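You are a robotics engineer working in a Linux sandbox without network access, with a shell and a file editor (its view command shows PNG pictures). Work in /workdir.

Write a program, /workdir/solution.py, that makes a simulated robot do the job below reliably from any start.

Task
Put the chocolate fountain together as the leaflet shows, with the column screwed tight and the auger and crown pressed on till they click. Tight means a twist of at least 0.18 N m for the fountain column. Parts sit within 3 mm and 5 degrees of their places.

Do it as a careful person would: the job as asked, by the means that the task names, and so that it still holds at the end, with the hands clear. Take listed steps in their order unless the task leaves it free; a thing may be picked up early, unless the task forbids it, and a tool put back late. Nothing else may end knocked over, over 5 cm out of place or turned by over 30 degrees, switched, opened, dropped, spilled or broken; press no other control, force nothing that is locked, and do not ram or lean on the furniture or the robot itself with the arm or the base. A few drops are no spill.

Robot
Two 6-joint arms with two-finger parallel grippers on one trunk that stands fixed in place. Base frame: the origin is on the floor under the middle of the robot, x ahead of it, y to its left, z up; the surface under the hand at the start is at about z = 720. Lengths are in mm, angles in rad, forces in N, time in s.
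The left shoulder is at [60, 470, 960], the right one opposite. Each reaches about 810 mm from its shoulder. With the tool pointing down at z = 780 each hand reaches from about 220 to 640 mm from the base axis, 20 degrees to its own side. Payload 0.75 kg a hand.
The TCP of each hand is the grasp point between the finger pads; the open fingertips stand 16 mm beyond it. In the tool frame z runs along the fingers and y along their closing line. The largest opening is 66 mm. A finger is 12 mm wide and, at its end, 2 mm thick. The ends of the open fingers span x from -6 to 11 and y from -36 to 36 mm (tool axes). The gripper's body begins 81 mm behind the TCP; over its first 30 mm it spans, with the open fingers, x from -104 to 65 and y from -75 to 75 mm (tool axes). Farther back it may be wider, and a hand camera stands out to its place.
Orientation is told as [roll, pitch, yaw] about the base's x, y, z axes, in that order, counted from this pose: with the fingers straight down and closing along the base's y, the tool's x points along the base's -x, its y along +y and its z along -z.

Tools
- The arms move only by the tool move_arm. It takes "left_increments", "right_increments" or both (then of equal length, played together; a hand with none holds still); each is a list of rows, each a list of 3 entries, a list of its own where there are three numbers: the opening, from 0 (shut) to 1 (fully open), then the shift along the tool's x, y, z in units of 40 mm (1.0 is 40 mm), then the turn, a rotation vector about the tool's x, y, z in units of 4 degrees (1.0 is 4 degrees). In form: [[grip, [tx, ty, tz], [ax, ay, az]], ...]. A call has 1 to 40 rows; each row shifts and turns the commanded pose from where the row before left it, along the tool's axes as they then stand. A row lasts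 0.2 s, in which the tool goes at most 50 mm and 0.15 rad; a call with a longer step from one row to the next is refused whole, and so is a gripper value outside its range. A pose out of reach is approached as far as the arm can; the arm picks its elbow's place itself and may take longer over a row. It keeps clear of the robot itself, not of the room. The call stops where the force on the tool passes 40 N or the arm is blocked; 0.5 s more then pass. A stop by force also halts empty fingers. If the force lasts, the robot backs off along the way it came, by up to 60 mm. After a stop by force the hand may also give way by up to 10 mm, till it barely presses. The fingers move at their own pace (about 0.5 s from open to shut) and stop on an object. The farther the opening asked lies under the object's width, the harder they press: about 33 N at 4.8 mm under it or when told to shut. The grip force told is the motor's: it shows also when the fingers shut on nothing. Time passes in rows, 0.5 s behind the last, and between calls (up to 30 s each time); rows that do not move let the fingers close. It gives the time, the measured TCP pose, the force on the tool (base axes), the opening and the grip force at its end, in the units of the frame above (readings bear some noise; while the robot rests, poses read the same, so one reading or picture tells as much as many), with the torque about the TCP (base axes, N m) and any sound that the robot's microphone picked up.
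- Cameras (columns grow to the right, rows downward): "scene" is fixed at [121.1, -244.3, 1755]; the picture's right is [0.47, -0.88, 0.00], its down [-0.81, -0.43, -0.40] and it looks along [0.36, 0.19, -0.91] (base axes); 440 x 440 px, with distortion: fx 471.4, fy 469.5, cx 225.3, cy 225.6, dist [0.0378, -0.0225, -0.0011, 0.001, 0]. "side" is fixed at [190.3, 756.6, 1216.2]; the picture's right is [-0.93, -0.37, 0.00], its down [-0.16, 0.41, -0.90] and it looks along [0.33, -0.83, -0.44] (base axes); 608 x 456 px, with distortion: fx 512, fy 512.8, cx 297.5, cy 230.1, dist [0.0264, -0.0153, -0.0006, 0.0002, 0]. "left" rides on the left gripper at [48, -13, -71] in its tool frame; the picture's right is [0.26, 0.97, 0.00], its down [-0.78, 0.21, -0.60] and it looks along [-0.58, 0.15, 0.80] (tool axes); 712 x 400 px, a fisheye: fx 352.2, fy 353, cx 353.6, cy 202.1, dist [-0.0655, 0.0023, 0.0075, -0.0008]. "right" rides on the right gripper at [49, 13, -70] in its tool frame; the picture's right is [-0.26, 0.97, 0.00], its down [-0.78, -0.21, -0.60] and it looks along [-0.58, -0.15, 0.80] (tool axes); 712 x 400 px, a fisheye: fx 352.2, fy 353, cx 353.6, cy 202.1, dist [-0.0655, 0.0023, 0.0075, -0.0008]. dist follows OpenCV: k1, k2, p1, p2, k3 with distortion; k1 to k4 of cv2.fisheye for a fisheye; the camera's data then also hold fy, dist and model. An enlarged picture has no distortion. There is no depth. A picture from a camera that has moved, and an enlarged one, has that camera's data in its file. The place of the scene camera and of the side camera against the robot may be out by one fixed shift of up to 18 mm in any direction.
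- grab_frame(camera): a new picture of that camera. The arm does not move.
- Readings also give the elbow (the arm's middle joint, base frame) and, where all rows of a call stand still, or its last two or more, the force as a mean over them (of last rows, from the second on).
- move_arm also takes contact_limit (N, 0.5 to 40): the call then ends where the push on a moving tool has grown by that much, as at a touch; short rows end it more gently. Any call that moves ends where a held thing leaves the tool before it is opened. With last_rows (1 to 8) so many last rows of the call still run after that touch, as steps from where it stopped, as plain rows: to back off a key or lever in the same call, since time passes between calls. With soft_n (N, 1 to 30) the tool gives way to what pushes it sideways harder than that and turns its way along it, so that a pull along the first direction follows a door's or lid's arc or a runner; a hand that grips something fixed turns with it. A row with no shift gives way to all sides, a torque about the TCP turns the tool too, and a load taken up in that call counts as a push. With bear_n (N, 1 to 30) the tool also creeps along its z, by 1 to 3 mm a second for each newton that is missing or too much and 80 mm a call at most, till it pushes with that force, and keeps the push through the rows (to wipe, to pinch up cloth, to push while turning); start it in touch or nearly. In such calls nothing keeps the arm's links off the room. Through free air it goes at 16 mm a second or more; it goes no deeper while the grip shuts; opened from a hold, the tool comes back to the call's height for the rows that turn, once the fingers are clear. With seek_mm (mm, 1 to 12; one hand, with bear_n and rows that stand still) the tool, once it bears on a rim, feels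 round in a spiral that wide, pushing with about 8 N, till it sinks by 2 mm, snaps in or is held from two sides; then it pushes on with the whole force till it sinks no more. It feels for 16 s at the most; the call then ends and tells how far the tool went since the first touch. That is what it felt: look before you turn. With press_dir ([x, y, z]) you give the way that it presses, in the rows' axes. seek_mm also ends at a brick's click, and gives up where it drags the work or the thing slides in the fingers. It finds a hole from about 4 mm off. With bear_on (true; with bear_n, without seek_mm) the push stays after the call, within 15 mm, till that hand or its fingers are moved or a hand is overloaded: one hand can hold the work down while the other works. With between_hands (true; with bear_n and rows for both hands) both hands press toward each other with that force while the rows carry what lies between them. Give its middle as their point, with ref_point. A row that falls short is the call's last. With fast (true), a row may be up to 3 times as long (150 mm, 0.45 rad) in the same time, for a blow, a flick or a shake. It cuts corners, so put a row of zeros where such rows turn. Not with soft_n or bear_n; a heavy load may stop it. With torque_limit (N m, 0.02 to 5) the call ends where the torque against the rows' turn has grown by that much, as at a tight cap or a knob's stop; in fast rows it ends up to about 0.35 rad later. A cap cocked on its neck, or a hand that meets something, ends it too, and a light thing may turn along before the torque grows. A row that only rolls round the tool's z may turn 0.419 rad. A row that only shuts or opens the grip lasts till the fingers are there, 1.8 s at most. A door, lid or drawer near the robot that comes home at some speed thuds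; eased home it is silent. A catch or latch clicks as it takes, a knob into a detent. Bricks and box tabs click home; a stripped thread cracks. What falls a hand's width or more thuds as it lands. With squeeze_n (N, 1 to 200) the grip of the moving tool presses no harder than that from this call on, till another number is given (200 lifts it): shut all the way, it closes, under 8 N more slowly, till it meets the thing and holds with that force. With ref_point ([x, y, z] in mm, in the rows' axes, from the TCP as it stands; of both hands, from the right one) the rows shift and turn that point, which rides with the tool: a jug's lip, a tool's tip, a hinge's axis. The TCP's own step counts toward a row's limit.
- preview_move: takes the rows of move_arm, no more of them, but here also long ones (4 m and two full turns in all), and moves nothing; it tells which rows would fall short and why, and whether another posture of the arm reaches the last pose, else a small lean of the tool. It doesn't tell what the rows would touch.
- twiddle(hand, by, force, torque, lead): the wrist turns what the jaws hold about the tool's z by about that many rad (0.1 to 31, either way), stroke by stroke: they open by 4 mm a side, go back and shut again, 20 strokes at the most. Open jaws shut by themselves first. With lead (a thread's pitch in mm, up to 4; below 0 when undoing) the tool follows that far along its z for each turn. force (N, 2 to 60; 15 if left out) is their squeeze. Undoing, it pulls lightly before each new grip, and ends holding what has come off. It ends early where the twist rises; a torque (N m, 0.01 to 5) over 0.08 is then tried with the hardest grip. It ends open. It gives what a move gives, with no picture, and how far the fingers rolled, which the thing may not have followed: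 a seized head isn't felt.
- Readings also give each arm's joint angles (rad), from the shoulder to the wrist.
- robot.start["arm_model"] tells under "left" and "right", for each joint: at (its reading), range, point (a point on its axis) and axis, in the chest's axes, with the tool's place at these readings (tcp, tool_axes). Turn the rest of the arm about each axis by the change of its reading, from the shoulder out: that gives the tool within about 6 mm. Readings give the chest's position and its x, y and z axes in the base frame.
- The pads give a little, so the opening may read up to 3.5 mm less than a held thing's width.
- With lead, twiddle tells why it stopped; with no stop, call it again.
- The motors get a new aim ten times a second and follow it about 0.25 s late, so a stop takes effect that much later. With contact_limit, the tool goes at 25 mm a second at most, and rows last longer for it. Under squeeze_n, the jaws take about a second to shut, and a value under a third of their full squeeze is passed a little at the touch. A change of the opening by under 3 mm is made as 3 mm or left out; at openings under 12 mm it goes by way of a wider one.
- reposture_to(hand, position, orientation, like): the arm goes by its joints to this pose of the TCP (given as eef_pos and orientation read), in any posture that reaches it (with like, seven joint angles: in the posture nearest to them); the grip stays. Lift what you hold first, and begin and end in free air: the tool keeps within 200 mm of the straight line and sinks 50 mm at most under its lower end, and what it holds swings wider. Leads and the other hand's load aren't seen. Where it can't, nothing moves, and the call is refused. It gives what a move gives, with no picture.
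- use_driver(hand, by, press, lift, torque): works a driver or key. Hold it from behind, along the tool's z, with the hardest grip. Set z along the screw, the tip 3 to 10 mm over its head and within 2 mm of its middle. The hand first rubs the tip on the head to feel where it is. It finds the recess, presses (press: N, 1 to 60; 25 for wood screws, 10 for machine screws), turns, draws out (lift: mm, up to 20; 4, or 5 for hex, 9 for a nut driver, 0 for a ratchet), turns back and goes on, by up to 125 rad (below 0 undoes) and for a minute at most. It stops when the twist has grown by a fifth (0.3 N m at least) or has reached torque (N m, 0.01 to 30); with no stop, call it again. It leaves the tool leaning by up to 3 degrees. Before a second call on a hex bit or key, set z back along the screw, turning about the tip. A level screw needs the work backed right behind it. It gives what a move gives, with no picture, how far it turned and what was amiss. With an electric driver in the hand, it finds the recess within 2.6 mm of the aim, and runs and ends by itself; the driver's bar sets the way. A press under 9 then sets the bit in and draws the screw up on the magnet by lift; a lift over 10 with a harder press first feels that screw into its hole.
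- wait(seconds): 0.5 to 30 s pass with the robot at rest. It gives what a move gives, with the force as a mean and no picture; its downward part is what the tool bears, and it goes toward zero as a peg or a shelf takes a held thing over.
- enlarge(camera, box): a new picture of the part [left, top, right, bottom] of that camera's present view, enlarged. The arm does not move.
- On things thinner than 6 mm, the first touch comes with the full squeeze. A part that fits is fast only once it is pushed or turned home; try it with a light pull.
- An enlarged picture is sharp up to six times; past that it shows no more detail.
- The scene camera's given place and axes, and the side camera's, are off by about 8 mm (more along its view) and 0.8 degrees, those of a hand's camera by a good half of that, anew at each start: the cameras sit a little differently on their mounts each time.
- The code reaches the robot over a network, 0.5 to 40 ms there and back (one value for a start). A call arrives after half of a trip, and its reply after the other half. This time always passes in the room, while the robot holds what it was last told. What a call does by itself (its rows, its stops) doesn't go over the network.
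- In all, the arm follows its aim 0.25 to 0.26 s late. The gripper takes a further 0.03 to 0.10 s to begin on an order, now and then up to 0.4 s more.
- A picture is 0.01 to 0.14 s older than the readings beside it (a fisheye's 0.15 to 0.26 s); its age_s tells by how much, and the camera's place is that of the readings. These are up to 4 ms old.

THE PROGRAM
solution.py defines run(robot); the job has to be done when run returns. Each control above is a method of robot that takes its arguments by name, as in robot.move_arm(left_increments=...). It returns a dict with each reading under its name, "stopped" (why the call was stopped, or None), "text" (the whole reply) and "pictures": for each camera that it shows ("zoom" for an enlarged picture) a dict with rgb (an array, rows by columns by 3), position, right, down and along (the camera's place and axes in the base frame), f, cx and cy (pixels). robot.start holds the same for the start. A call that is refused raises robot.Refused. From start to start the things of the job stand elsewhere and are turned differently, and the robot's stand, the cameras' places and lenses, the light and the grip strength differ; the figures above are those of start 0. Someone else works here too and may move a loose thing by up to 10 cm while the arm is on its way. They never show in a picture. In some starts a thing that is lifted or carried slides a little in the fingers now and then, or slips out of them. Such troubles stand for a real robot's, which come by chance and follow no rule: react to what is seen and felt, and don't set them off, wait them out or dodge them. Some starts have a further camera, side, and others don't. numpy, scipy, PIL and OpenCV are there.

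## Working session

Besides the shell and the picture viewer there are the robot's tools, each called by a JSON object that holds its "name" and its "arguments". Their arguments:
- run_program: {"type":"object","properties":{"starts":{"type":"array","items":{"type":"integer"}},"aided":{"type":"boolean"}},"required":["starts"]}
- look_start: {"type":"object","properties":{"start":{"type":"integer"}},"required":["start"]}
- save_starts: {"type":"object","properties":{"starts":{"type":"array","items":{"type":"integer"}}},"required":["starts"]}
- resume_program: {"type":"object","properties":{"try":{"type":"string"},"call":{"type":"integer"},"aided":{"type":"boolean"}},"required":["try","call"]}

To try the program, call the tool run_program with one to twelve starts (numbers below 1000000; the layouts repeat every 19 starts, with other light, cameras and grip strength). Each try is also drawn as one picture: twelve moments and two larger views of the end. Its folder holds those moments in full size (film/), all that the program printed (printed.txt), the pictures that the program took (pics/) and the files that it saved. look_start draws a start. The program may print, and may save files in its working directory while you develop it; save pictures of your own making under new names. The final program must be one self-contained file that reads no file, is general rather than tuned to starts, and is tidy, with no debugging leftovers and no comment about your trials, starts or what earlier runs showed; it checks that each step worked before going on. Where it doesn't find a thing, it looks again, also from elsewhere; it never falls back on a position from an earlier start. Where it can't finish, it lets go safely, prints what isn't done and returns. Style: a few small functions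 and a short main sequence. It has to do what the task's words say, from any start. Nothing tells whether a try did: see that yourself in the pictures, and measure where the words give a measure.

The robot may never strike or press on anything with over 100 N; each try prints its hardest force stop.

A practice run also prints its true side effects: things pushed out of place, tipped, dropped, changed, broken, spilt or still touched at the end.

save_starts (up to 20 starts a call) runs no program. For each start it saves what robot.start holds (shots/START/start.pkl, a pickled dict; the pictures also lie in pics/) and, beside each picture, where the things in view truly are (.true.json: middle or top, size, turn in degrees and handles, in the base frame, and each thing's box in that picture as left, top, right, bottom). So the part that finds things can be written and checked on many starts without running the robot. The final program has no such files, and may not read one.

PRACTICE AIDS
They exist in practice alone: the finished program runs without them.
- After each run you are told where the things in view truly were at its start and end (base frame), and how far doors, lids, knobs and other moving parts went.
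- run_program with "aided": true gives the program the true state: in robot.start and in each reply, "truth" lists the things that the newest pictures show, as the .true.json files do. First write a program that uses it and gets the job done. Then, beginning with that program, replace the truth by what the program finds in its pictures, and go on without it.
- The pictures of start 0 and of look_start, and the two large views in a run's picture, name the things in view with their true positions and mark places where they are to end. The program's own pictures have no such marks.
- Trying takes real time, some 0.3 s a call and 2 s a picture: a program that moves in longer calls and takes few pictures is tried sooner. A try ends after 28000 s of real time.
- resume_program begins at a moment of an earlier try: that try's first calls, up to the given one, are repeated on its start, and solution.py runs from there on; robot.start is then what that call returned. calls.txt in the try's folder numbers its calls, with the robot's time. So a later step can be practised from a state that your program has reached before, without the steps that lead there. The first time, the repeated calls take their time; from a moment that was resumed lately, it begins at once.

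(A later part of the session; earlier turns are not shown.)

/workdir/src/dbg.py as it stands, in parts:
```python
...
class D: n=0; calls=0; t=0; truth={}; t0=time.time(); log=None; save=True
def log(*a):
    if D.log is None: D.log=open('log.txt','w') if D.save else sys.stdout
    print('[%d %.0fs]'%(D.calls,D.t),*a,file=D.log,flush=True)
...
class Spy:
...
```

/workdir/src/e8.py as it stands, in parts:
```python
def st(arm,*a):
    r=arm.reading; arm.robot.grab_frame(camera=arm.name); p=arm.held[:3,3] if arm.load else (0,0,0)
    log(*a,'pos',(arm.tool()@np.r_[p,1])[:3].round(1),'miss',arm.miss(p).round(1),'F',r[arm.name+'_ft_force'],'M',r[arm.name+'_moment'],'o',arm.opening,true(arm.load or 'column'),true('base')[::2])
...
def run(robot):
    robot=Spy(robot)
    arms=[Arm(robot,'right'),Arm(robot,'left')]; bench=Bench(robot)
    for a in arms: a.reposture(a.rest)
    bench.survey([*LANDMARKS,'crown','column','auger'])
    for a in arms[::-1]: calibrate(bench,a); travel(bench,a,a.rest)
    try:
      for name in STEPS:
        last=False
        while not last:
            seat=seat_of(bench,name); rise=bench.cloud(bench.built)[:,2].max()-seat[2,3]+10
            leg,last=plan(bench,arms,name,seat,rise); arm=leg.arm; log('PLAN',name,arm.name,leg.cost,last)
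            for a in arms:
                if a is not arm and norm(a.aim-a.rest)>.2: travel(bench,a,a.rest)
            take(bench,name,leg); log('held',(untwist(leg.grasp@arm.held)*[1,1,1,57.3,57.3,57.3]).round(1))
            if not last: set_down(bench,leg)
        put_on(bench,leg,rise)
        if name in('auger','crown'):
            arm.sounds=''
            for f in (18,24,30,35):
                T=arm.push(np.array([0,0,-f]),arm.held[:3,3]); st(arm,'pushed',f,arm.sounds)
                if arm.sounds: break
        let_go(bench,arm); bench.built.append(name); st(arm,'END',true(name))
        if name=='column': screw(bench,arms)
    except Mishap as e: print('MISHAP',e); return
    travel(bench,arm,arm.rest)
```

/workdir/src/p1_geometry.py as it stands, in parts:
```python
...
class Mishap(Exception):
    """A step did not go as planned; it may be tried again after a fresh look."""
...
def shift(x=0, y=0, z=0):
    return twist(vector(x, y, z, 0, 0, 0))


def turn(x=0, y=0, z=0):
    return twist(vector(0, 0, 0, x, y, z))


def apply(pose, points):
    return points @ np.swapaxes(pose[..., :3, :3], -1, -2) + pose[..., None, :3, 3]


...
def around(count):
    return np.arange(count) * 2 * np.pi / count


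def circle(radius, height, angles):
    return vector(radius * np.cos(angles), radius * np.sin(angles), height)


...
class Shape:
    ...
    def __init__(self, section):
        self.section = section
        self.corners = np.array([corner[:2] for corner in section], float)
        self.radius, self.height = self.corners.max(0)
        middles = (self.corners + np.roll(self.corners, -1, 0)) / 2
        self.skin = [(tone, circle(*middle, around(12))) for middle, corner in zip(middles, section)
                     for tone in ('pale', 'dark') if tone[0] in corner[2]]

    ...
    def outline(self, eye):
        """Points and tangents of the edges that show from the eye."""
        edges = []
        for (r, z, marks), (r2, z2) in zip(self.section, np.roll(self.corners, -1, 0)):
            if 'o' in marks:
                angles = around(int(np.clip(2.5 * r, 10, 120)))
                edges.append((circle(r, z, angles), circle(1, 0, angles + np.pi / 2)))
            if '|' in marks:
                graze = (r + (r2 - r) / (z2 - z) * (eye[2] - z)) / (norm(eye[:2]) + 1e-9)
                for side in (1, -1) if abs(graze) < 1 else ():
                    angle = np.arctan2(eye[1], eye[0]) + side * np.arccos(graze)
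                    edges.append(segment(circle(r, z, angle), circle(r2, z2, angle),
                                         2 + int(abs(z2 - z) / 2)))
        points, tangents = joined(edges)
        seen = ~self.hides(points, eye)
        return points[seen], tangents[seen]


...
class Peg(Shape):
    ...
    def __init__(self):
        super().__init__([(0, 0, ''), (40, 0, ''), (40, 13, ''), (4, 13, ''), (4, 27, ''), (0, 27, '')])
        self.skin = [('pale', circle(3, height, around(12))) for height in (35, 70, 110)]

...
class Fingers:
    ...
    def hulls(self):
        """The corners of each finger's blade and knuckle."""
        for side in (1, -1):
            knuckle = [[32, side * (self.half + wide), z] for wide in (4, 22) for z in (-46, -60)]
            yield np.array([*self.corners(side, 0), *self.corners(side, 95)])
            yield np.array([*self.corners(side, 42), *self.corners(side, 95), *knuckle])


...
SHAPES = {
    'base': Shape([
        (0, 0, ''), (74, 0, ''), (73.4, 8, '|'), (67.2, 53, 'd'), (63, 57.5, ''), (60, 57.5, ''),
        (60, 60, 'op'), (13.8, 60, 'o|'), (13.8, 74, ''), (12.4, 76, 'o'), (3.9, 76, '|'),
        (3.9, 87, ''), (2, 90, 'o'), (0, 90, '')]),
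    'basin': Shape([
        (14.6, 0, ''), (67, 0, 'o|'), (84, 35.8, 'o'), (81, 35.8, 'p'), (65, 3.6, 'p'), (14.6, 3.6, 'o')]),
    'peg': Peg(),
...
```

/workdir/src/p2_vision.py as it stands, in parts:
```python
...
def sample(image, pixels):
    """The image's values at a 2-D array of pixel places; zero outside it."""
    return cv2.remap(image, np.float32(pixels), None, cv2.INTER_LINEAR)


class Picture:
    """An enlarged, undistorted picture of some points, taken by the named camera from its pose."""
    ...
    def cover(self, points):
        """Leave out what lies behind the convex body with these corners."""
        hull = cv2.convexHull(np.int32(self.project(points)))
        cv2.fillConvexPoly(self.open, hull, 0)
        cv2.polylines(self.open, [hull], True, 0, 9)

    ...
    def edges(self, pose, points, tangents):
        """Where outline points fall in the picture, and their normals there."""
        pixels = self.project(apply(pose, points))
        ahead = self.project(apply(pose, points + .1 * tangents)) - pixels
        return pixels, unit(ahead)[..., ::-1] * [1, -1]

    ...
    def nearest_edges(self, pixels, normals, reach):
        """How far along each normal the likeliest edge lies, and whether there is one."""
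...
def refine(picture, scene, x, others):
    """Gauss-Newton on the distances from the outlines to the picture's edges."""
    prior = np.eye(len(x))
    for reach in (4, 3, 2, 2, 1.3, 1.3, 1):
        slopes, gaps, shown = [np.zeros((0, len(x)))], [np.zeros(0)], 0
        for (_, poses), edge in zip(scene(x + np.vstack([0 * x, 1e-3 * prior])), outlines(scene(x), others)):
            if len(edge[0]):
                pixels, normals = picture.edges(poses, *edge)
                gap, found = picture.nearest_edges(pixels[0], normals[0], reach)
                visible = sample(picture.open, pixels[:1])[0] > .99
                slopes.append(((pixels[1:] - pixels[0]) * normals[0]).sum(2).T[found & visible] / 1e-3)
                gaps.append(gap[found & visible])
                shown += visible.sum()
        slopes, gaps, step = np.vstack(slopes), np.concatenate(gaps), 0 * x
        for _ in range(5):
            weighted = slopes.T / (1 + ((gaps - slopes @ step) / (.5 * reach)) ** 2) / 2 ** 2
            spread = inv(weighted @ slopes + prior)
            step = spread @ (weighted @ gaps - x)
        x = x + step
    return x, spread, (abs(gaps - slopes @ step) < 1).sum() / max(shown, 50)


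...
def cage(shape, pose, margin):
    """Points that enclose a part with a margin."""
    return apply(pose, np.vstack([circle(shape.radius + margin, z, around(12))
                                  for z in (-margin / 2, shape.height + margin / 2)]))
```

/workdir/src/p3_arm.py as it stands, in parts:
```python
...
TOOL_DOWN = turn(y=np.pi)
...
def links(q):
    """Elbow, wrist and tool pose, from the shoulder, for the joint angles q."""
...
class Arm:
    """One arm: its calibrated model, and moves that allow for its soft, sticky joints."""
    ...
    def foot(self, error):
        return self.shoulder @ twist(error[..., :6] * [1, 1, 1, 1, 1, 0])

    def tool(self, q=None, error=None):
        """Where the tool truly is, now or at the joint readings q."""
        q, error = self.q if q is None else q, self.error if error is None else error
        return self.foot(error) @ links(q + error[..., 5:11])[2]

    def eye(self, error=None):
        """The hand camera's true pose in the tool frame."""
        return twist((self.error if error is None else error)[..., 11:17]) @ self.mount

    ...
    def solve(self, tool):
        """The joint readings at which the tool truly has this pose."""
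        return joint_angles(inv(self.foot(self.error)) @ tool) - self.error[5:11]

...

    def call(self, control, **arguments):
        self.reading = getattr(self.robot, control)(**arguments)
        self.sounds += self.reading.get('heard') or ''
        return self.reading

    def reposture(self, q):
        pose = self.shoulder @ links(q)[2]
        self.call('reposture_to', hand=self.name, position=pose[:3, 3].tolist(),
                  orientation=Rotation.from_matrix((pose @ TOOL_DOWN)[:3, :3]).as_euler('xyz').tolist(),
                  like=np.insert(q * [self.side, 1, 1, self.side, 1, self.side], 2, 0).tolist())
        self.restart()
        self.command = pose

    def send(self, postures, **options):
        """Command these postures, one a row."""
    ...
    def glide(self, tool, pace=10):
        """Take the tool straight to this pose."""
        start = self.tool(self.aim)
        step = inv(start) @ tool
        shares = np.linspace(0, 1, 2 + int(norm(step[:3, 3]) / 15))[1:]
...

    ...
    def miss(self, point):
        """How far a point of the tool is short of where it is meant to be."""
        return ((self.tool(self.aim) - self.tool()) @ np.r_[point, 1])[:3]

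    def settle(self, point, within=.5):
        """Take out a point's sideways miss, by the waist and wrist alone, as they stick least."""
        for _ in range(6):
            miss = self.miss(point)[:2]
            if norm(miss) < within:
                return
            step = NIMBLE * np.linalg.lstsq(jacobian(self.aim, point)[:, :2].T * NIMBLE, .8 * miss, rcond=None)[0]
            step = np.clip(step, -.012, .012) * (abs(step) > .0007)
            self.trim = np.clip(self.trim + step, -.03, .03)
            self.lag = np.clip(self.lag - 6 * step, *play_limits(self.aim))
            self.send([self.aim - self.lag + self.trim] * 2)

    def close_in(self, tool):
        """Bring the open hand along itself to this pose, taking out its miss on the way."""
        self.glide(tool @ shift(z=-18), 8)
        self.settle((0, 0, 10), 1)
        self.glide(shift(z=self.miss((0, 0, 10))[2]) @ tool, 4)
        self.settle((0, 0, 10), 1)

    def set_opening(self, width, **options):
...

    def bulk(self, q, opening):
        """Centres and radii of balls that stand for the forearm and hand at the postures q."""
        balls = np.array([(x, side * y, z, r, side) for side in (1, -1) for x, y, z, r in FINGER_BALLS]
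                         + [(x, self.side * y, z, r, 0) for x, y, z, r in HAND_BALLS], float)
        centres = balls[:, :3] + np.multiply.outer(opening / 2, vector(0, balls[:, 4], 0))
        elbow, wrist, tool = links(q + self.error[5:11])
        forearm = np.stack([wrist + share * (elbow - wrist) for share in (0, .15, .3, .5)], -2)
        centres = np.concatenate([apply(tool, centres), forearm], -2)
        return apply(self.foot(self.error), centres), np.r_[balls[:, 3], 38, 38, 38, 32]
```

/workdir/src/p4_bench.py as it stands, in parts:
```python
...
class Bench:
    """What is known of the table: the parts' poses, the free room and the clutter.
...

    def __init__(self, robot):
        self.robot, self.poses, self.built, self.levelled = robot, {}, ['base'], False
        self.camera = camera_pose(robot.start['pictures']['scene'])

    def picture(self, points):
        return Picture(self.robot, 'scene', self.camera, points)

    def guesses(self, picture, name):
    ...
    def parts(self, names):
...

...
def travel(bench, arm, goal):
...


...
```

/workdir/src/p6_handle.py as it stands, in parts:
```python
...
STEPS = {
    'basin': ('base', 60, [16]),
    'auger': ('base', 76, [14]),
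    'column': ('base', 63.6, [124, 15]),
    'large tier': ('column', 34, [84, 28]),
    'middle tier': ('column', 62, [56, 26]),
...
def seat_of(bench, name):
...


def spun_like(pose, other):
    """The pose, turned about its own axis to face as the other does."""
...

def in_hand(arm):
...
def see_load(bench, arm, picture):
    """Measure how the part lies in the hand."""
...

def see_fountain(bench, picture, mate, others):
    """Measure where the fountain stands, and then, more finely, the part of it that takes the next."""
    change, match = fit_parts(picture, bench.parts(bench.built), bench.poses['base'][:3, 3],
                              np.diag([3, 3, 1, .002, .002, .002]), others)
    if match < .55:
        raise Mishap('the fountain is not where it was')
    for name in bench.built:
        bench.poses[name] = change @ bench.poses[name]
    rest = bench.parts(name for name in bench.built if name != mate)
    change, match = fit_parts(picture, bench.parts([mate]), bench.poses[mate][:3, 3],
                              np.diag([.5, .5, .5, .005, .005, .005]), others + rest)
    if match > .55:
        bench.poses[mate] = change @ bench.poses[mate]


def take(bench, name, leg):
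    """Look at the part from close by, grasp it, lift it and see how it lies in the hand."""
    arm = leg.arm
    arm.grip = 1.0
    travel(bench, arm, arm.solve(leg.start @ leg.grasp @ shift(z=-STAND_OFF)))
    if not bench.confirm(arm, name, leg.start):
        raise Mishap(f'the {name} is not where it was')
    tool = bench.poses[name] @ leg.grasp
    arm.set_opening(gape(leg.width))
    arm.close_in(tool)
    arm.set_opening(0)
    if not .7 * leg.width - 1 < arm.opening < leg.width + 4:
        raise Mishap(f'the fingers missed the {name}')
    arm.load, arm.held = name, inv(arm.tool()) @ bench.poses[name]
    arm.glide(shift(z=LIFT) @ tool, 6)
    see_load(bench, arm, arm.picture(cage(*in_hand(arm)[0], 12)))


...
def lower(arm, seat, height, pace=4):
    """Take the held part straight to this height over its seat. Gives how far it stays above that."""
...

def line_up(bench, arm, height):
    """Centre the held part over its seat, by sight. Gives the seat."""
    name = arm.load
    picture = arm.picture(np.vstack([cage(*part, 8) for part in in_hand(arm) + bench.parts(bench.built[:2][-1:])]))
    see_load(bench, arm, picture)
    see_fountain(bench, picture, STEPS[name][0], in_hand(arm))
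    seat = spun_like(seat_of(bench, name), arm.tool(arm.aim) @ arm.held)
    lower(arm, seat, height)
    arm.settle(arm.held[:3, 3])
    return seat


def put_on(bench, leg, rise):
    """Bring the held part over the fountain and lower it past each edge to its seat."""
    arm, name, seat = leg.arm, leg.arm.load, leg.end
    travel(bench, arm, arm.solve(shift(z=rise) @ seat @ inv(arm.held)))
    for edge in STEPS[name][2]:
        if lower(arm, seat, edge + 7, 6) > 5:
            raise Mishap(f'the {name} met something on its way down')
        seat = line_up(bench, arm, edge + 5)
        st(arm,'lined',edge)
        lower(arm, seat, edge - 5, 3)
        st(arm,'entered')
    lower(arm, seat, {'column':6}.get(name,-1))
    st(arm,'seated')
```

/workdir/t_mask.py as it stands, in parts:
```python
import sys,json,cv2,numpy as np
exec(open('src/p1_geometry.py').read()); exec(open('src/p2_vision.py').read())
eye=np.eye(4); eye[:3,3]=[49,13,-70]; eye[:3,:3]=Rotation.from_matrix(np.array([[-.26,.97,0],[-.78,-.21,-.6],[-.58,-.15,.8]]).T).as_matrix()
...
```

View /workdir/tmp/a.png

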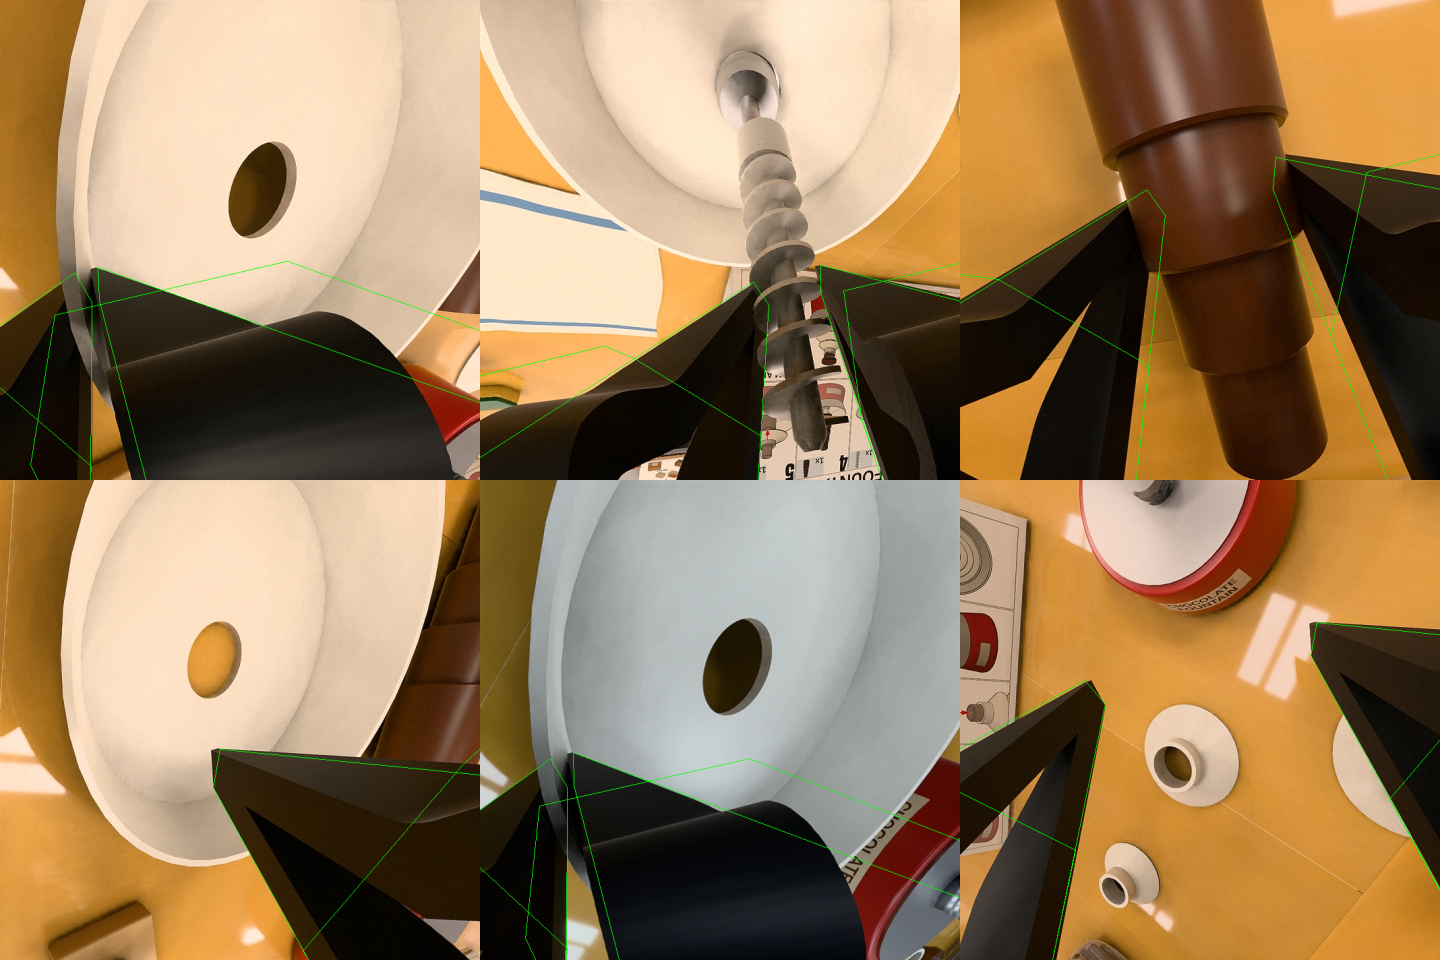

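```bash
cd /workdir && python3 - <<'E'
import re
def sub(f,a,b):
    s=open(f).read(); assert s.count(a)==1,(f,a,s.count(a)); open(f,'w').write(s.replace(a,b))
g='src/p1_geometry.py'; v='src/p2_vision.py'; a='src/p3_arm.py'; b='src/p4_bench.py'; h='src/p6_handle.py'
sub(g,"for z in (-46, -60)]","for z in (-47, -60)]")
sub(g,"angles = around(int(np.clip(2.5 * r, 10, 120)))","angles = around(int(np.clip(2.5 * r, 10, 200)))")
sub(g,"(14.6, 0, ''), (67, 0, 'o|')","(14.6, 0, 'o'), (67, 0, 'o|')")
sub(v,"""                gap, found = picture.nearest_edges(pixels[0], normals[0], reach)
                visible = sample(picture.open, pixels[:1])[0] > .99
                slopes.append(((pixels[1:] - pixels[0]) * normals[0]).sum(2).T[found & visible] / 1e-3)
""","""                grain = np.clip(.25 * picture.focal / apply(poses[0], edge[0])[:, 2:], 1, 4)
                gap, found = picture.nearest_edges(pixels[0], normals[0] * grain, reach)
                visible = sample(picture.open, pixels[:1])[0] > .99
                slopes.append(((pixels[1:] - pixels[0]) * normals[0] / grain).sum(2).T[found & visible] / 1e-3)
""")
sub(v,'''    """Gauss-Newton on the distances from the outlines to the picture's edges."""''','''    """Gauss-Newton on the distances from the outlines to the picture's edges, which are
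    counted in pixels or, where those are finer, in quarter millimetres."""''')
sub(a,'''    def call(self, control''','''    def take_stock(self):
        """Count further moves from where the joints have come to rest in free air."""
        self.aim, self.trim = self.q, self.trim + self.aim - self.q

    def call(self, control''')
sub(a,"""            self.trim = np.clip(self.trim + step, -.03, .03)
""","""            self.trim = self.trim + step
""")
sub(a,'''        self.glide(tool @ shift(z=-18), 8)
        self.settle((0, 0, 10), 1)
        self.glide(shift(z=self.miss((0, 0, 10))[2]) @ tool, 4)
        self.settle((0, 0, 10), 1)
''','''        for short, pace in ((30, 8), (14, 4), (0, 4)):
            self.take_stock()
            self.glide(tool @ shift(z=-short), pace)
        self.settle((0, 0, 10), 1)
''')
sub(a,'''    def bulk(self, q, opening):''','''    def limbs(self):
        """Corners that enclose the upper arm, the forearm, and each ball of the hand."""
        joints = apply(self.foot(self.error), np.array([(0, 0, 0), *links(self.q)[:2]]))
        for centres, radius in ((joints[:2], 50), (joints[1:], 42), *zip(*self.bulk(self.q, self.opening))):
            yield (centres[..., None, :] + circle(radius, 0, around(8))).reshape(-1, 3)

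    def bulk(self, q, opening):''')
sub(b,'''    def __init__(self, robot):
        self.robot, self.poses, self.built, self.levelled = robot, {}, ['base'], False
''','''    def __init__(self, robot):
        self.robot, self.poses, self.built, self.levelled = robot, {}, ['base'], False
        self.arms = [Arm(robot, 'right'), Arm(robot, 'left')]
''')
sub(b,'''        return Picture(self.robot, 'scene', self.camera, points)
''','''        """A picture of these points; the arms are left out."""
        picture = Picture(self.robot, 'scene', self.camera, points)
        for arm in self.arms:
            for limb in arm.limbs():
                picture.cover(apply(picture.view, limb))
        return picture
''')
s=open(h).read()
i=s.index('def see_fountain'); j=s.index('def take(')
s=s[:i]+'''def see_fountain(bench, picture, mate, others):
    """Measure where the fountain stands, and then, more finely, the part of it that takes the next.
    Tells whether the picture shows it."""
    change, match = fit_parts(picture, bench.parts(bench.built), bench.poses['base'][:3, 3],
                              np.diag([3, 3, 1, .002, .002, .002]), others)
    if match < .55:
        return False
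    for name in bench.built:
        bench.poses[name] = change @ bench.poses[name]
    rest = bench.parts(name for name in bench.built if name != mate)
    change, match = fit_parts(picture, bench.parts([mate]), bench.poses[mate][:3, 3],
                              np.diag([.5, .5, .5, .005, .005, .005]), others + rest)
    if match > .55:
        bench.poses[mate] = change @ bench.poses[mate]
    return True


'''+s[j:]
i=s.index('def line_up')
s=s[:i]+'''def line_up(bench, arm, height):
    """Centre the held part over its seat, by sight. Gives the seat."""
    mate, fountain = STEPS[arm.load][0], cage(SHAPES['basin'], seat_of(bench, 'basin'), 8)
    picture = arm.picture(np.vstack([fountain, cage(*in_hand(arm)[0], 8)]))
    see_load(bench, arm, picture)
    if not (see_fountain(bench, picture, mate, in_hand(arm))
            or see_fountain(bench, bench.picture(fountain), mate, in_hand(arm))):
        raise Mishap('the fountain is not where it was')
    seat = spun_like(seat_of(bench, arm.load), arm.tool(arm.aim) @ arm.held)
    arm.take_stock()
    lower(arm, seat, height, 3)
    arm.settle(arm.held[:3, 3])
    return seat


def pass_edge(bench, arm, seat, edge):
    """Ease the held part over an edge; where it catches, lift it and aim anew. Gives the seat."""
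    for _ in range(4):
        lower(arm, seat, edge + 14, 6)
        seat = line_up(bench, arm, edge + 4)
        st(arm,'lined',edge)
        r=lower(arm, seat, edge - 6, 3)
        st(arm,'entered')
        if r < 3.5:
            return seat
        lower(arm, seat, edge + 25, 6)
    raise Mishap(f'the {arm.load} does not go on')


def put_on(bench, leg, rise):
    """Bring the held part over the fountain and lower it past each edge to its seat."""
    arm, name, seat = leg.arm, leg.arm.load, leg.end
    travel(bench, arm, arm.solve(shift(z=rise) @ seat @ inv(arm.held)))
    for edge in STEPS[name][2]:
        seat = pass_edge(bench, arm, seat, edge)
    lower(arm, seat, {'column':6}.get(name,-1))
    st(arm,'seated')
'''
s=s.replace("('base', 63.6, [124, 15])","('base', 63.6, [124, 24])")
open(h,'w').write(s)
sub('src/e8.py',"arms=[Arm(robot,'right'),Arm(robot,'left')]; bench=Bench(robot)","bench=Bench(robot); arms=bench.arms")
sub('src/e8.py',"seat[2,3]+10","seat[2,3]+20")
open('src/dbg.py','a').write('''_fit_parts=fit_parts
def fit_parts(picture,parts,pivot,doubts,others=()):
    nm=lambda L:[(next(k for k,v in SHAPES.items() if v is s),T) for s,T in L]
    r=_fit_parts(picture,parts,pivot,doubts,others)
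    if D.save: pickle.dump(dict(jpg=cv2.imencode('.jpg',picture.rgb,[1,95])[1],open=cv2.imencode('.png',np.uint8(picture.open))[1],f=picture.focal,c=picture.centre,camera=picture.camera,parts=nm(parts),pivot=pivot,doubts=doubts,others=nm(others),r=r),open('f%03d.pkl'%D.n,'wb'))
    return r
''')
E
cat off.py; ./mk p1_geometry p2_vision p3_arm p4_bench p5_plan p6_handle dbg e8; rm -rf runs/00*/pics runs/01[0-2]*/pics
```

```text
# offline world from data/ovNN.pkl (coarse guesses)
for f in ('p1_geometry','p2_vision','p3_arm','p4_bench','p5_plan','dbg'): exec(open(f'/workdir/src/{f}.py').read())
D.save=False
class R: pass
def world(s):
    o=pickle.load(open(f'data/ov{s}.pkl','rb')); p=Picture.__new__(Picture); p.load(o['all']); p.camera=camera_pose(o['all']); p.view=inv(p.camera)
    r=R(); r.start=pickle.load(open(f'shots/{s%19}/start.pkl','rb')); r.start['pictures']['scene']=o['lens']; b=Bench(r)
    fn=f'tmp/w{s}.pkl'
    if os.path.exists(fn): b.poses=pickle.load(open(fn,'rb'))
    else:
        off=SHAPES['basin'].middle(next(b.guesses(p,'basin')))[:2]-o['truth']['basin']['centre'][:2]
        for n,t in o['truth'].items(): b.poses[n]=shift(*(t['centre'][:2]+off),TABLE+14*(n=='auger'))
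        b.poses['peg']=b.poses['auger']@shift(z=-14); b.poses['column']=next(b.guesses(p,'column'))
        pickle.dump(b.poses,open(fn,'wb'))
    b.map_clutter(p)
    arms=[Arm(r,'right'),Arm(r,'left')]
    for a in arms: a.error[:2]=b.poses['basin'][:2,3]-o['truth']['basin']['centre'][:2]
    return b,arms
```

{"name": "run_program", "arguments": {"starts": [19,27], "aided": true}}

```text
start 19: the program ran to its end; ended at 272 s after 186 calls; force stops 0; side effects: fountain column is still touched; picture: runs/015_start19/film.png
truly, at the start (base frame, mm): fountain base middle [584.0, -121.0, 765.0], turned -145.0 degrees; fountain basin middle [406.0, -358.0, 738.0], turned -167.0 degrees; large fountain tier middle [365.0, -18.0, 735.0], turned 71.0 degrees; middle fountain tier middle [527.0, 70.0, 735.0], turned 89.0 degrees; small fountain tier middle [547.0, 238.0, 735.0], turned -99.0 degrees; fountain auger middle [569.0, -385.0, 790.0], turned 109.0 degrees; fountain column middle [381.0, -203.0, 742.0], turned -178.0 degrees; fountain crown middle [388.0, 295.0, 732.0], turned -71.0 degrees; drying peg middle [569.0, -385.0, 733.0], turned 109.0 degrees
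truly, at the end (base frame, mm): fountain base middle [584.0, -121.0, 765.0], turned -145.0 degrees; fountain basin middle [585.0, -120.0, 798.0], turned 169.0 degrees; large fountain tier middle [365.0, -18.0, 735.0], turned 71.0 degrees; middle fountain tier middle [527.0, 70.0, 735.0], turned 89.0 degrees; small fountain tier middle [547.0, 238.0, 735.0], turned -99.0 degrees; fountain auger middle [593.0, -105.0, 856.0], turned 130.0 degrees; fountain column middle [584.0, -121.0, 997.0], turned -103.0 degrees; fountain crown middle [388.0, 295.0, 732.0], turned -71.0 degrees; drying peg middle [567.0, -385.0, 733.0], turned 109.0 degrees; fountain leaflet middle [852.0, 136.0, 853.0], turned -87.0 degrees; tea towel middle [852.0, -284.0, 721.0], its own corners [[993.0, -413.0, 722.0], [984.0, -153.0, 721.0], [721.0, -159.0, 721.0], [730.0, -419.0, 721.0]], 100% lying open; tub lid middle [410.0, 726.0, 774.0], turned 124.0 degrees
MISHAP the column does not go on

start 27: the program ran to its end; ended at 516 s after 315 calls; force stops 0; side effects: fountain middle is still touched; picture: runs/015_start27/film.png
truly, at the start (base frame, mm): fountain base middle [384.0, -165.0, 765.0], turned 0.0 degrees; fountain basin middle [373.0, -386.0, 738.0], turned 145.0 degrees; large fountain tier middle [456.0, 58.0, 735.0], turned -180.0 degrees; middle fountain tier middle [585.0, -47.0, 735.0], turned -15.0 degrees; small fountain tier middle [638.0, 123.0, 735.0], turned -53.0 degrees; fountain auger middle [616.0, -439.0, 790.0], turned 91.0 degrees; fountain column middle [619.0, -196.0, 742.0], turned -168.0 degrees; fountain crown middle [450.0, 190.0, 732.0], turned 40.0 degrees; drying peg middle [616.0, -439.0, 733.0], turned 91.0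 degrees
truly, at the end (base frame, mm): fountain base middle [383.0, -164.0, 765.0], turned -5.0 degrees; fountain basin middle [383.0, -164.0, 798.0], turned 156.0 degrees; large fountain tier middle [384.0, -164.0, 833.0], turned -158.0 degrees; middle fountain tier middle [383.0, -162.0, 900.0], turned 3.0 degrees; small fountain tier middle [638.0, 123.0, 735.0], turned -53.0 degrees; fountain auger middle [383.0, -164.0, 852.0], turned 127.0 degrees; fountain column middle [383.0, -164.0, 850.0], turned 109.0 degrees; fountain crown middle [450.0, 190.0, 732.0], turned 40.0 degrees; drying peg middle [614.0, -439.0, 733.0], turned 91.0 degrees; tub lid middle [451.0, 723.0, 774.0], turned 122.0 degrees
MISHAP the fountain is not where it was
```

```bash
cd /workdir && cat > lg <<'E'
#!/bin/bash
# lg RUN pattern [n]: compact log from the first line matching pattern
sed -n "/$2/,\$p" runs/$1*/log.txt | sed -E 's/ +/ /g; s/\.0([],)])/\1/g; s/\[ /[/g; s/ \]/]/g; s/, /,/g; s/ \+- \[[^]]*\]//' | head -${3:-200}
E
chmod +x lg; ./lg 015_start19 "PLAN auger" 36; echo; ./lg 015_start27 "PLAN column"
```

```text
[80 142s] PLAN auger right 0.34242272621020753 True
[83 145s] fit 28 auger m=0.94 z=2.3 [-6. 6.3 0.5 -0.3 0.2 -0.1]
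[91 156s] fit 29 auger m=0.91 z=0.7 [0.3 -0.5 0.4 0.6 0.9 0.]
[91 156s] held [-1. 1.6 -0.7 1.2 0.6 -0.1]
[95 163s] fit 30 auger m=0.75 z=0.6 [0. -0. -0.4 -0. -0. -0.1]
[95 163s] fit 31 base+basin m=0.81 z=1.1 [0.4 1.1 -1.1 -0. 0. 0.]
[95 163s] fit 32 base m=0.92 z=1.9 [0.2 -0.7 0. 0.3 0.1 -0.]
[103 170s] lined 14 pos [581.3 -99.3 809.7] miss [-2.4 -1.2 3.5] F [3.4,2.9,2.9] M [-0.12,0.25,0.04] o 19.4 ([586,-120,879],1,100) ([584,-121,765],-145)
[105 172s] entered pos [581.1 -97.1 804.4] miss [-2.2 -3.4 -1.2] F [1.3,1.9,4.3] M [-0.25,0.2,0] o 19.4 ([586,-118,874],2,100) ([584,-121,765],-145)
[107 173s] seated pos [581.8 -96.9 796.9] miss [-2.9 -3.6 -2.7] F [-2,-1.3,5.4] M [-0.3,0.28,0.04] o 19.4 ([586,-118,866],2,100) ([584,-121,765],-145)
[110 178s] pushed 18 pos [582.5 -95.3 796.4] miss [-3.6 -5.3 -2.1] F [-8,-5,3.2] M [0.2,-0.35,-0.07] o 19.4 ([587,-117,866],0,100) ([584,-121,765],-145)
[113 183s] pushed 24 pos [582.1 -95. 796.5] miss [-3.2 -5.6 -2.2] F [0.2,0.6,6.2] M [-0.19,0.25,-0.02] o 19.4 ([586,-117,866],0,100) ([584,-121,765],-145)
[116 188s] pushed 30 pos [582.2 -95.2 795.7] miss [-3.3 -5.3 -1.5] F [-6.4,-5,3.3] M [0.3,-0.25,-0.03] o 19.4 ([587,-117,866],1,101) ([584,-121,765],-145)
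[119 192s] pushed 35 pos [578.9 -95.7 788.8] miss [0.1 -4.8 5.5] F [9.4,7,3.1] M [-0.14,0.43,-0.01] o 19.0 ([584,-116,866],1,112) ([584,-121,765],-145)
[124 199s] END ([591,-108,856],15,129) pos [561.9 -114.4 931.3] miss [-3.9 -0.6 1.] F [8.6,5.4,1.7] M [-0.14,0.27,-0.02] o 66.1 ([381,-206,742],96,-131) ([584,-121,765],-145)
[124 199s] PLAN column right 1.0265683772980236 True
[127 206s] fit 33 column m=0.84 z=1.1 [-0.6 -2.7 -1.8 0. -0.3 -0.4]
[135 217s] fit 34 column m=0.75 z=1.2 [0.5 2.1 1.1 0.4 -0.4 -0.4]
[135 217s] held [-1.6 1. -0.1 0.9 0.4 -0.3]
[140 230s] fit 35 column m=0.90 z=0.6 [0. -0.7 -0.8 0.9 0. -0.]
[140 230s] fit 36 base+basin+auger m=0.06 z=0.5 [-0.7 -1.1 -0.1 0. -0. -0.]
[141 230s] fit 37 base+basin+auger m=0.71 z=0.8 [-0.3 0. 0.1 -0.1 0. -0.]
[141 230s] fit 38 base m=0.32 z=0.7 [0. -0.3 0.1 0.1 0. -0.]
[149 237s] lined 124 pos [578.3 -101. 910.2] miss [0.3 0.7 0.7] F [-1.3,-0.3,-1.3] M [0.14,-0.11,-0.27] o 40.7 ([583,-120,977],1,-102) ([584,-121,765],-145)
[151 239s] entered pos [578. -99.4 906.7] miss [0.6 -0.9 -5.7] F [2.3,0.1,5.3] M [-0.09,0.12,0.25] o 40.7 ([583,-119,973],1,-101) ([584,-121,765],-145)
[155 243s] fit 39 column m=0.89 z=0.0 [0. -0. -0. 0. -0. -0.]
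[155 243s] fit 40 base+basin+auger m=0.04 z=0.0 [-0.1 -0.1 -0. 0. -0. -0.]
[156 243s] fit 41 base+basin+auger m=0.69 z=0.5 [-0. -0.1 0. -0. -0. 0.]
[156 243s] fit 42 base m=0.32 z=0.7 [0.1 -0.3 0.1 0.1 0. -0.]
[159 246s] lined 124 pos [578.9 -100.6 914.7] miss [-0.4 0.2 -3.7] F [0.7,-0.6,2.3] M [-0.17,0.13,0.3] o 40.7 ([584,-121,982],1,-103) ([584,-121,765],-145)
[161 248s] entered pos [580.5 -101.1 907.4] miss [-2. 0.7 -6.4] F [2.3,1,2.7] M [-0.17,0.1,0.28] o 40.7 ([585,-121,974],1,-103) ([584,-121,765],-145)
[165 252s] fit 43 column m=0.87 z=0.0 [-0. -0. -0. -0. -0. 0.]
[165 252s] fit 44 base+basin+auger m=0.00 z=0.0 [0. 0. 0. 0. 0. 0.]
[166 252s] fit 45 base+basin+auger m=0.68 z=0.9 [0. -0.1 0. -0.1 0. 0.]
[166 252s] fit 46 base m=0.30 z=0.7 [0.1 -0.3 0.1 0.1 0. -0.]
[170 256s] lined 124 pos [578.7 -100.4 910.8] miss [-0.1 0. 0.2] F [-7.3,-3.5,1] M [-0.14,0.11,0.28] o 40.7 ([584,-120,978],0,-102) ([584,-121,765],-145)

[119 194s] PLAN column right 0.7980472086017756 True
[122 199s] fit 33 column m=0.93 z=0.3 [1.3 0. -0.1 0. -0. -0.4]
[131 211s] fit 34 column m=0.78 z=0.9 [-0.2 -1.8 -0.2 -0.8 -0.2 0.2]
[131 211s] held [0.3 -0.2 0.9 -0.2 -0.1 0.2]
[136 223s] fit 35 column m=0.81 z=2.8 [-0.3 0.4 -5.5 -2. -1.6 0.]
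[136 223s] fit 36 base+basin+auger m=0.75 z=0.6 [0.2 -0.3 -0.2 -0. 0. 0.]
[136 223s] fit 37 base m=0.76 z=0.9 [-0.3 -0.2 -0. 0.1 -0.1 -0.]
[140 228s] lined 124 pos [376.5 -170.7 903.] miss [-0.2 -0.1 6.] F [5.9,13.4,-3.2] M [-0.23,-0.02,-0.14] o 40.6 ([383,-166,969],0,121) ([384,-165,765],0)
[142 230s] entered pos [377.3 -169.8 898.6] miss [-1.1 -1. 0.4] F [0.3,1.8,3.9] M [-0.25,-0.11,-0.14] o 40.6 ([384,-166,965],1,121) ([384,-165,765],0)
[145 235s] fit 38 column m=0.86 z=0.6 [0.1 -0.1 -1.2 0. 0.1 0.]
[145 235s] fit 39 base+basin+auger m=0.96 z=0.3 [0.3 0.5 -0.2 -0. -0. -0.]
[145 235s] fit 40 base m=0.00 z=0.0 [0. 0. 0. 0. 0. 0.]
[148 238s] lined 24 pos [376.5 -170.7 808.2] miss [0.1 0.3 0.5] F [-4.1,-11.6,-0.2] M [0.15,-0.06,0.22] o 40.6 ([382,-165,876],0,121) ([384,-165,765],0)
[150 240s] entered pos [376.3 -170.6 798.3] miss [0.3 0.2 0.5] F [-0.6,-1.1,3] M [-0.04,0.07,-0.08] o 40.6 ([383,-166,866],0,121) ([384,-165,765],0)
[152 241s] seated pos [377.3 -170.5 788.9] miss [-0.8 0.2 -2.1] F [1.6,0.7,4.3] M [-0.16,0.27,-0.25] o 40.6 ([384,-165,856],0,121) ([384,-165,765],0)
[157 247s] END ([384,-165,856],0,121) pos [340.2 -132.2 887.7] miss [1.1 0.6 -0.3] F [-3.6,-9.3,1.2] M [0.15,0.11,-0.03] o 65.6 ([384,-165,856],0,121) ([384,-165,765],0)
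[157 247s] SCREW (np.float64(0.7245932313182847),30,np.int64(0),np.int64(1),np.int64(2))
[160 252s] fit 41 column m=0.90 z=0.4 [-0.1 0.6 -0.1 0.5 0.1 -0.]
[166 260s] shut pos [374.1 -167.4 908.6] miss [0.3 -0.9 1.2] F [2.9,2.8,3.2] M [-0.43,0.41,0] o 29.1 ([384,-165,856],0,122) ([384,-165,765],0)
[168 267s] turned pos [379.6 -167.4 907.3] miss [-1. -0.6 -0.5] F [-7,-6.8,-0.2] M [0.19,-0.12,0.04] o 29.1 ([384,-165,855],0,32) ([384,-165,765],0)
[170 274s] turned pos [380.1 -172.6 906.8] miss [-1.2 0.4 0.] F [10.3,8.8,1.5] M [-0.18,0.16,0.02] o 29.1 ([384,-165,855],0,-58) ([384,-165,765],0)
[173 276s] fit 42 column m=0.83 z=0.7 [0.9 -0.2 -1.5 -0. 0. -0.]
[173 276s] seen [377.51 -170.48 787.23] 0.044290896858312556
[178 287s] shut pos [375.7 -168.3 903.6] miss [-0.4 -0.2 4.6] F [9.8,7.6,0.5] M [0.11,0.02,-0.02] o 34.9 ([384,-165,855],0,-58) ([384,-165,765],0)
[180 294s] turned pos [379.2 -168. 902.7] miss [0.3 -0.2 2.5] F [-5.5,-5.5,-0.6] M [-0.2,0.16,0.08] o 34.9 ([384,-165,854],0,-147) ([384,-165,765],0)
[182 301s] turned pos [379.4 -171.6 902.5] miss [0.3 -0.8 2.7] F [9.6,10.2,1.5] M [-0.4,0.43,0.04] o 34.9 ([384,-165,853],0,123) ([384,-165,765],0)
[185 303s] fit 43 column m=0.84 z=0.9 [-0.3 0.6 -1.9 0. 0.1 0.]
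[185 303s] seen [377.02 -169.89 785.32] 0.13987891662023116
[194 317s] shut pos [375. -167.7 902.] miss [-0.2 -0.2 4.3] F [5.3,3.9,-0.4] M [0.12,-0.11,-0.04] o 34.9 ([384,-165,853],0,123) ([384,-165,765],0)
[196 324s] turned pos [379.7 -166.9 901.6] miss [-0.7 -0.8 1.7] F [-4.9,-4.4,-0.9] M [-0.23,0.13,0.05] o 34.9 ([384,-165,852],0,34) ([384,-165,765],0)
[198 331s] turned pos [380.8 -172.6 900.3] miss [-1.5 0.7 3.] F [4.5,4.1,0.1] M [0.37,-0.41,0.09] o 34.9 ([384,-165,852],0,-56) ([384,-165,765],0)
[201 334s] fit 44 column m=0.83 z=0.5 [0.5 -0.1 -1. 0.1 0.1 -0.]
[201 334s] seen [377.43 -169.89 784.3] 0.14206416713532194
[205 343s] shut pos [375.7 -168.9 901.1] miss [-0.5 1. 4.2] F [11,11.2,0.2] M [-0.23,0.16,0.01] o 34.9 ([384,-165,852],0,-56) ([384,-165,765],0)
[207 350s] turned pos [379.1 -167.9 900.7] miss [0.3 0.3 1.6] F [-8.4,-5.5,0.3] M [-0.23,-0.11,0.09] o 34.7 ([384,-165,851],0,-145) ([384,-165,765],0)
[209 357s] turned pos [379. -170.9 899.4] miss [0.7 -1. 2.9] F [6.6,8.4,-0.2] M [0.08,0.07,0.05] o 34.7 ([384,-165,850],0,125) ([384,-165,765],0)
[212 359s] fit 45 column m=0.86 z=0.6 [-0. -0.2 -1.4 0.1 0.1 -0.]
[212 359s] seen [377.22 -170.03 782.91] 0.15162317127175254
[216 369s] shut pos [375.1 -168.9 899.4] miss [-0.1 0.8 4.5] F [12.2,10.8,0.2] M [-0.5,0.39,0.09] o 34.7 ([383,-165,850],0,125) ([384,-165,765],0)
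[218 376s] turned pos [379.4 -166.8 899.2] miss [-0.2 -0.9 1.7] F [-7.2,-6.7,1.2] M [-0.05,0.02,0.1] o 35.0 ([383,-164,851],0,-134) ([383,-164,765],-3)
[220 383s] turned pos [379.5 -172.1 898.3] miss [-0. 0.1 2.6] F [11.7,11.1,1.2] M [-0.54,0.46,0.1] o 35.0 ([383,-164,850],0,136) ([383,-164,765],-3)
[223 385s] fit 46 column m=0.85 z=0.2 [-0.3 0.3 0. 0.1 0.2 -0.]
[223 385s] seen [376.72 -169.57 782.95] 0.1998180343966774
[226 394s] shut pos [375. -167.8 899.2] miss [-0.5 0.2 4.7] F [11.4,9.8,0.6] M [-0.45,0.39,0.04] o 35.0 ([383,-164,850],0,136) ([383,-164,765],-3)
[228 400s] turned pos [377.9 -166.9 899.] miss [0.8 -0.4 2.] F [-1.5,-0.6,0.7] M [-0.26,0.11,0.1] o 34.9 ([383,-164,851],0,-169) ([383,-164,765],-6)
[230 407s] turned pos [379.1 -170.8 897.3] miss [-0.1 -0.7 3.7] F [10.9,9.6,0.5] M [-0.11,0.21,0.55] o 34.9 ([383,-164,850],0,108) ([383,-164,765],-6)
[233 410s] fit 47 column m=0.86 z=0.4 [-0.6 0.6 -0.7 0.1 0.2 -0.]
[233 410s] seen [375.94 -168.82 782.3] 0.21396535849959628
[240 425s] PLAN large tier right 0.9045363452941264 True
[243 430s] fit 48 large m=0.98 z=0.2 [0.2 0.2 -0.3 0. -0. 0.]
[252 442s] fit 49 large m=0.99 z=0.4 [0.5 -0.1 0.7 0.1 -0.2 -0.]
[252 442s] held [-0.2 -0.3 -0.1 -0.1 -0.1 -0.3]
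[256 450s] fit 50 large m=0.96 z=0.0 [0. 0.1 -0. -0. 0. 0.]
[256 450s] fit 51 base+basin+auger+column m=0.68 z=0.5 [-0.5 1.4 -0. -0. 0. -0.]
[256 450s] fit 52 column m=0.20 z=0.4 [0.1 -0. 0. 0. 0.1 0.]
[264 458s] lined 84 pos [374.8 -167.9 901.7] miss [0.8 0.4 2.6] F [2.8,2.2,1.6] M [0.06,-0.31,-0.08] o 49.4 ([381,-163,918],0,-161) ([383,-164,765],-6)
[266 459s] entered pos [375.3 -166.6 894.8] miss [0.3 -0.9 -0.5] F [0.9,1.5,3.9] M [-0.19,0.22,0.09] o 49.4 ([381,-162,910],0,-161) ([383,-164,765],-6)
[269 463s] fit 53 large m=0.97 z=0.0 [-0. -0. -0. 0. -0. 0.]
[269 463s] fit 54 base+basin+auger+column m=0.61 z=0.9 [0.4 -0. 0.3 0. 0.1 -0.]
[269 463s] fit 55 column m=0.62 z=0.6 [0.1 -0.2 0.2 0.1 -0. -0.]
[276 470s] lined 28 pos [375.7 -167.6 847.4] miss [0.5 -0.2 1.3] F [-0.5,-0.9,3.1] M [-0.11,0.17,0.13] o 49.4 ([383,-163,864],1,-162) ([383,-164,765],-6)
[278 471s] entered pos [376.9 -165.4 841.4] miss [-0.7 -2.4 -2.6] F [-0.6,-1.3,9.1] M [-0.23,0.39,0.14] o 49.4 ([383,-163,858],9,-161) ([383,-164,765],-6)
[280 473s] seated pos [378.7 -161.6 833.8] miss [-2.5 -6.2 -18.] F [-12.2,-11,30.4] M [-0.17,0.39,0.13] o 49.1 ([384,-160,851],9,-160) ([383,-162,767],-5)
[285 480s] END ([384,-164,833],0,-158) pos [368.4 -192.6 909.6] miss [0.7 0.7 3.3] F [3.4,3.2,-3.6] M [0.04,-0.26,-0.09] o 65.9 ([383,-164,850],0,109) ([383,-164,765],-5)
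[285 480s] PLAN middle tier right 1.8502212015160988 True
[288 484s] fit 56 middle m=0.98 z=0.3 [0.7 0.5 0.3 0.1 -0.1 0.]
[297 496s] fit 57 middle m=1.00 z=0.5 [-0.4 -1. -0.2 0.1 -0.3 -0.]
[297 496s] held [-1.7 -0.2 -1.2 0.1 -0.3 -0.2]
[301 504s] fit 58 middle m=0.95 z=0.0 [-0. 0. -0. 0. -0. 0.]
[301 504s] fit 59 base+basin+auger+column+large m=0.65 z=0.7 [0.2 -0.7 -0.6 -0. -0. 0.]
[301 504s] fit 60 column m=0.00 z=0.0 [0. 0. 0. 0. 0. 0.]
[309 512s] lined 56 pos [376.4 -167.7 902.5] miss [0. -0.9 1.7] F [0.5,0.8,3.8] M [-0.07,-0.05,0] o 43.2 ([383,-163,918],0,3) ([383,-164,765],-5)
[311 513s] entered pos [376.8 -167. 893.9] miss [-0.4 -1.6 0.3] F [0.9,1.5,5.3] M [-0.14,0.22,0.16] o 43.2 ([383,-162,910],0,3) ([383,-164,765],-5)
[314 516s] fit 61 middle m=0.97 z=0.0 [0. 0. -0. -0.1 -0. -0.]
[314 516s] fit 62 base+basin+auger+column+large m=0.52 z=0.5 [0.6 0.7 0.1 -0. 0. -0.]
[315 516s] fit 63 base+basin+auger+column+large m=0.53 z=0.7 [-0.6 0.1 0.6 -0. -0. -0.]
```

```bash
cd /workdir
cat > src/e9.py <<'E'
def run(robot):
    robot=Spy(robot); a=Arm(robot,'right')
    T=shift(560,-120,1000)@turn(z=.6)@turn(y=-.45)@TOOL_DOWN
    q=a.solve(T); a.reposture(q)
    def sh(n,c): log(n,((a.q-c)*1e3).round(1),((a.q-q0)*1e3).round(1),a.reading['right_eef_pos'])
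    q0=a.q
    for z in np.arange(4,44,4): a.send([a.solve(shift(z=-z)@T)]); sh('down',a.solve(shift(z=-z)@T))
    c=a.solve(shift(z=-40)@T); q0=a.q
    for w in (.5,2,5): a.call('wait',seconds=w); sh('wait',c)
    for k in range(3): a.send([c,c]); sh('zero',c)
    for j in range(6):
        q0=a.q; out=[]; oth=0
        n=(14,40,40,14,14,14)[j]
        for d in list(range(1,n))+list(range(n,-n,-1))+list(range(-n,1)):
            a.send([c+np.eye(6)[j]*d*1e-3]); out.append(round((a.q-q0)[j]/.001534)); oth=np.maximum(oth,abs(a.q-q0))
        log('J',j,'off',round((q0-c)[j]*1e3,1),*out,'others',(oth*1e3).round())
E
./mk p1_geometry p2_vision p3_arm dbg e9
```

```text
(no output)
```

{"name": "run_program", "arguments": {"starts": [19], "aided": true}}

```text
start 19: the program ran to its end; ended at 411 s after 561 calls; force stops 0; side effects: none; picture: runs/016_start19/film.png
truly, at the start (base frame, mm): fountain base middle [584.0, -121.0, 765.0], turned -145.0 degrees; fountain basin middle [406.0, -358.0, 738.0], turned -167.0 degrees; large fountain tier middle [365.0, -18.0, 735.0], turned 71.0 degrees; middle fountain tier middle [527.0, 70.0, 735.0], turned 89.0 degrees; small fountain tier middle [547.0, 238.0, 735.0], turned -99.0 degrees; fountain auger middle [569.0, -385.0, 790.0], turned 109.0 degrees; fountain column middle [381.0, -203.0, 742.0], turned -178.0 degrees; fountain crown middle [388.0, 295.0, 732.0], turned -71.0 degrees; drying peg middle [569.0, -385.0, 733.0], turned 109.0 degrees
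truly, at the end (base frame, mm): fountain base middle [584.0, -121.0, 765.0], turned -145.0 degrees; fountain basin middle [406.0, -358.0, 738.0], turned -167.0 degrees; large fountain tier middle [365.0, -18.0, 735.0], turned 71.0 degrees; middle fountain tier middle [527.0, 70.0, 735.0], turned 89.0 degrees; small fountain tier middle [547.0, 238.0, 735.0], turned -99.0 degrees; fountain auger middle [569.0, -385.0, 790.0], turned 109.0 degrees; fountain column middle [381.0, -203.0, 742.0], turned -178.0 degrees; fountain crown middle [388.0, 295.0, 732.0], turned -71.0 degrees; drying peg middle [569.0, -385.0, 733.0], turned 109.0 degrees; tea towel middle [852.0, -284.0, 721.0], its own corners [[993.0, -413.0, 722.0], [984.0, -153.0, 721.0], [721.0, -159.0, 721.0], [730.0, -419.0, 721.0]], 100% lying open; fountain leaflet middle [852.0, 136.0, 853.0], turned -87.0 degrees
```

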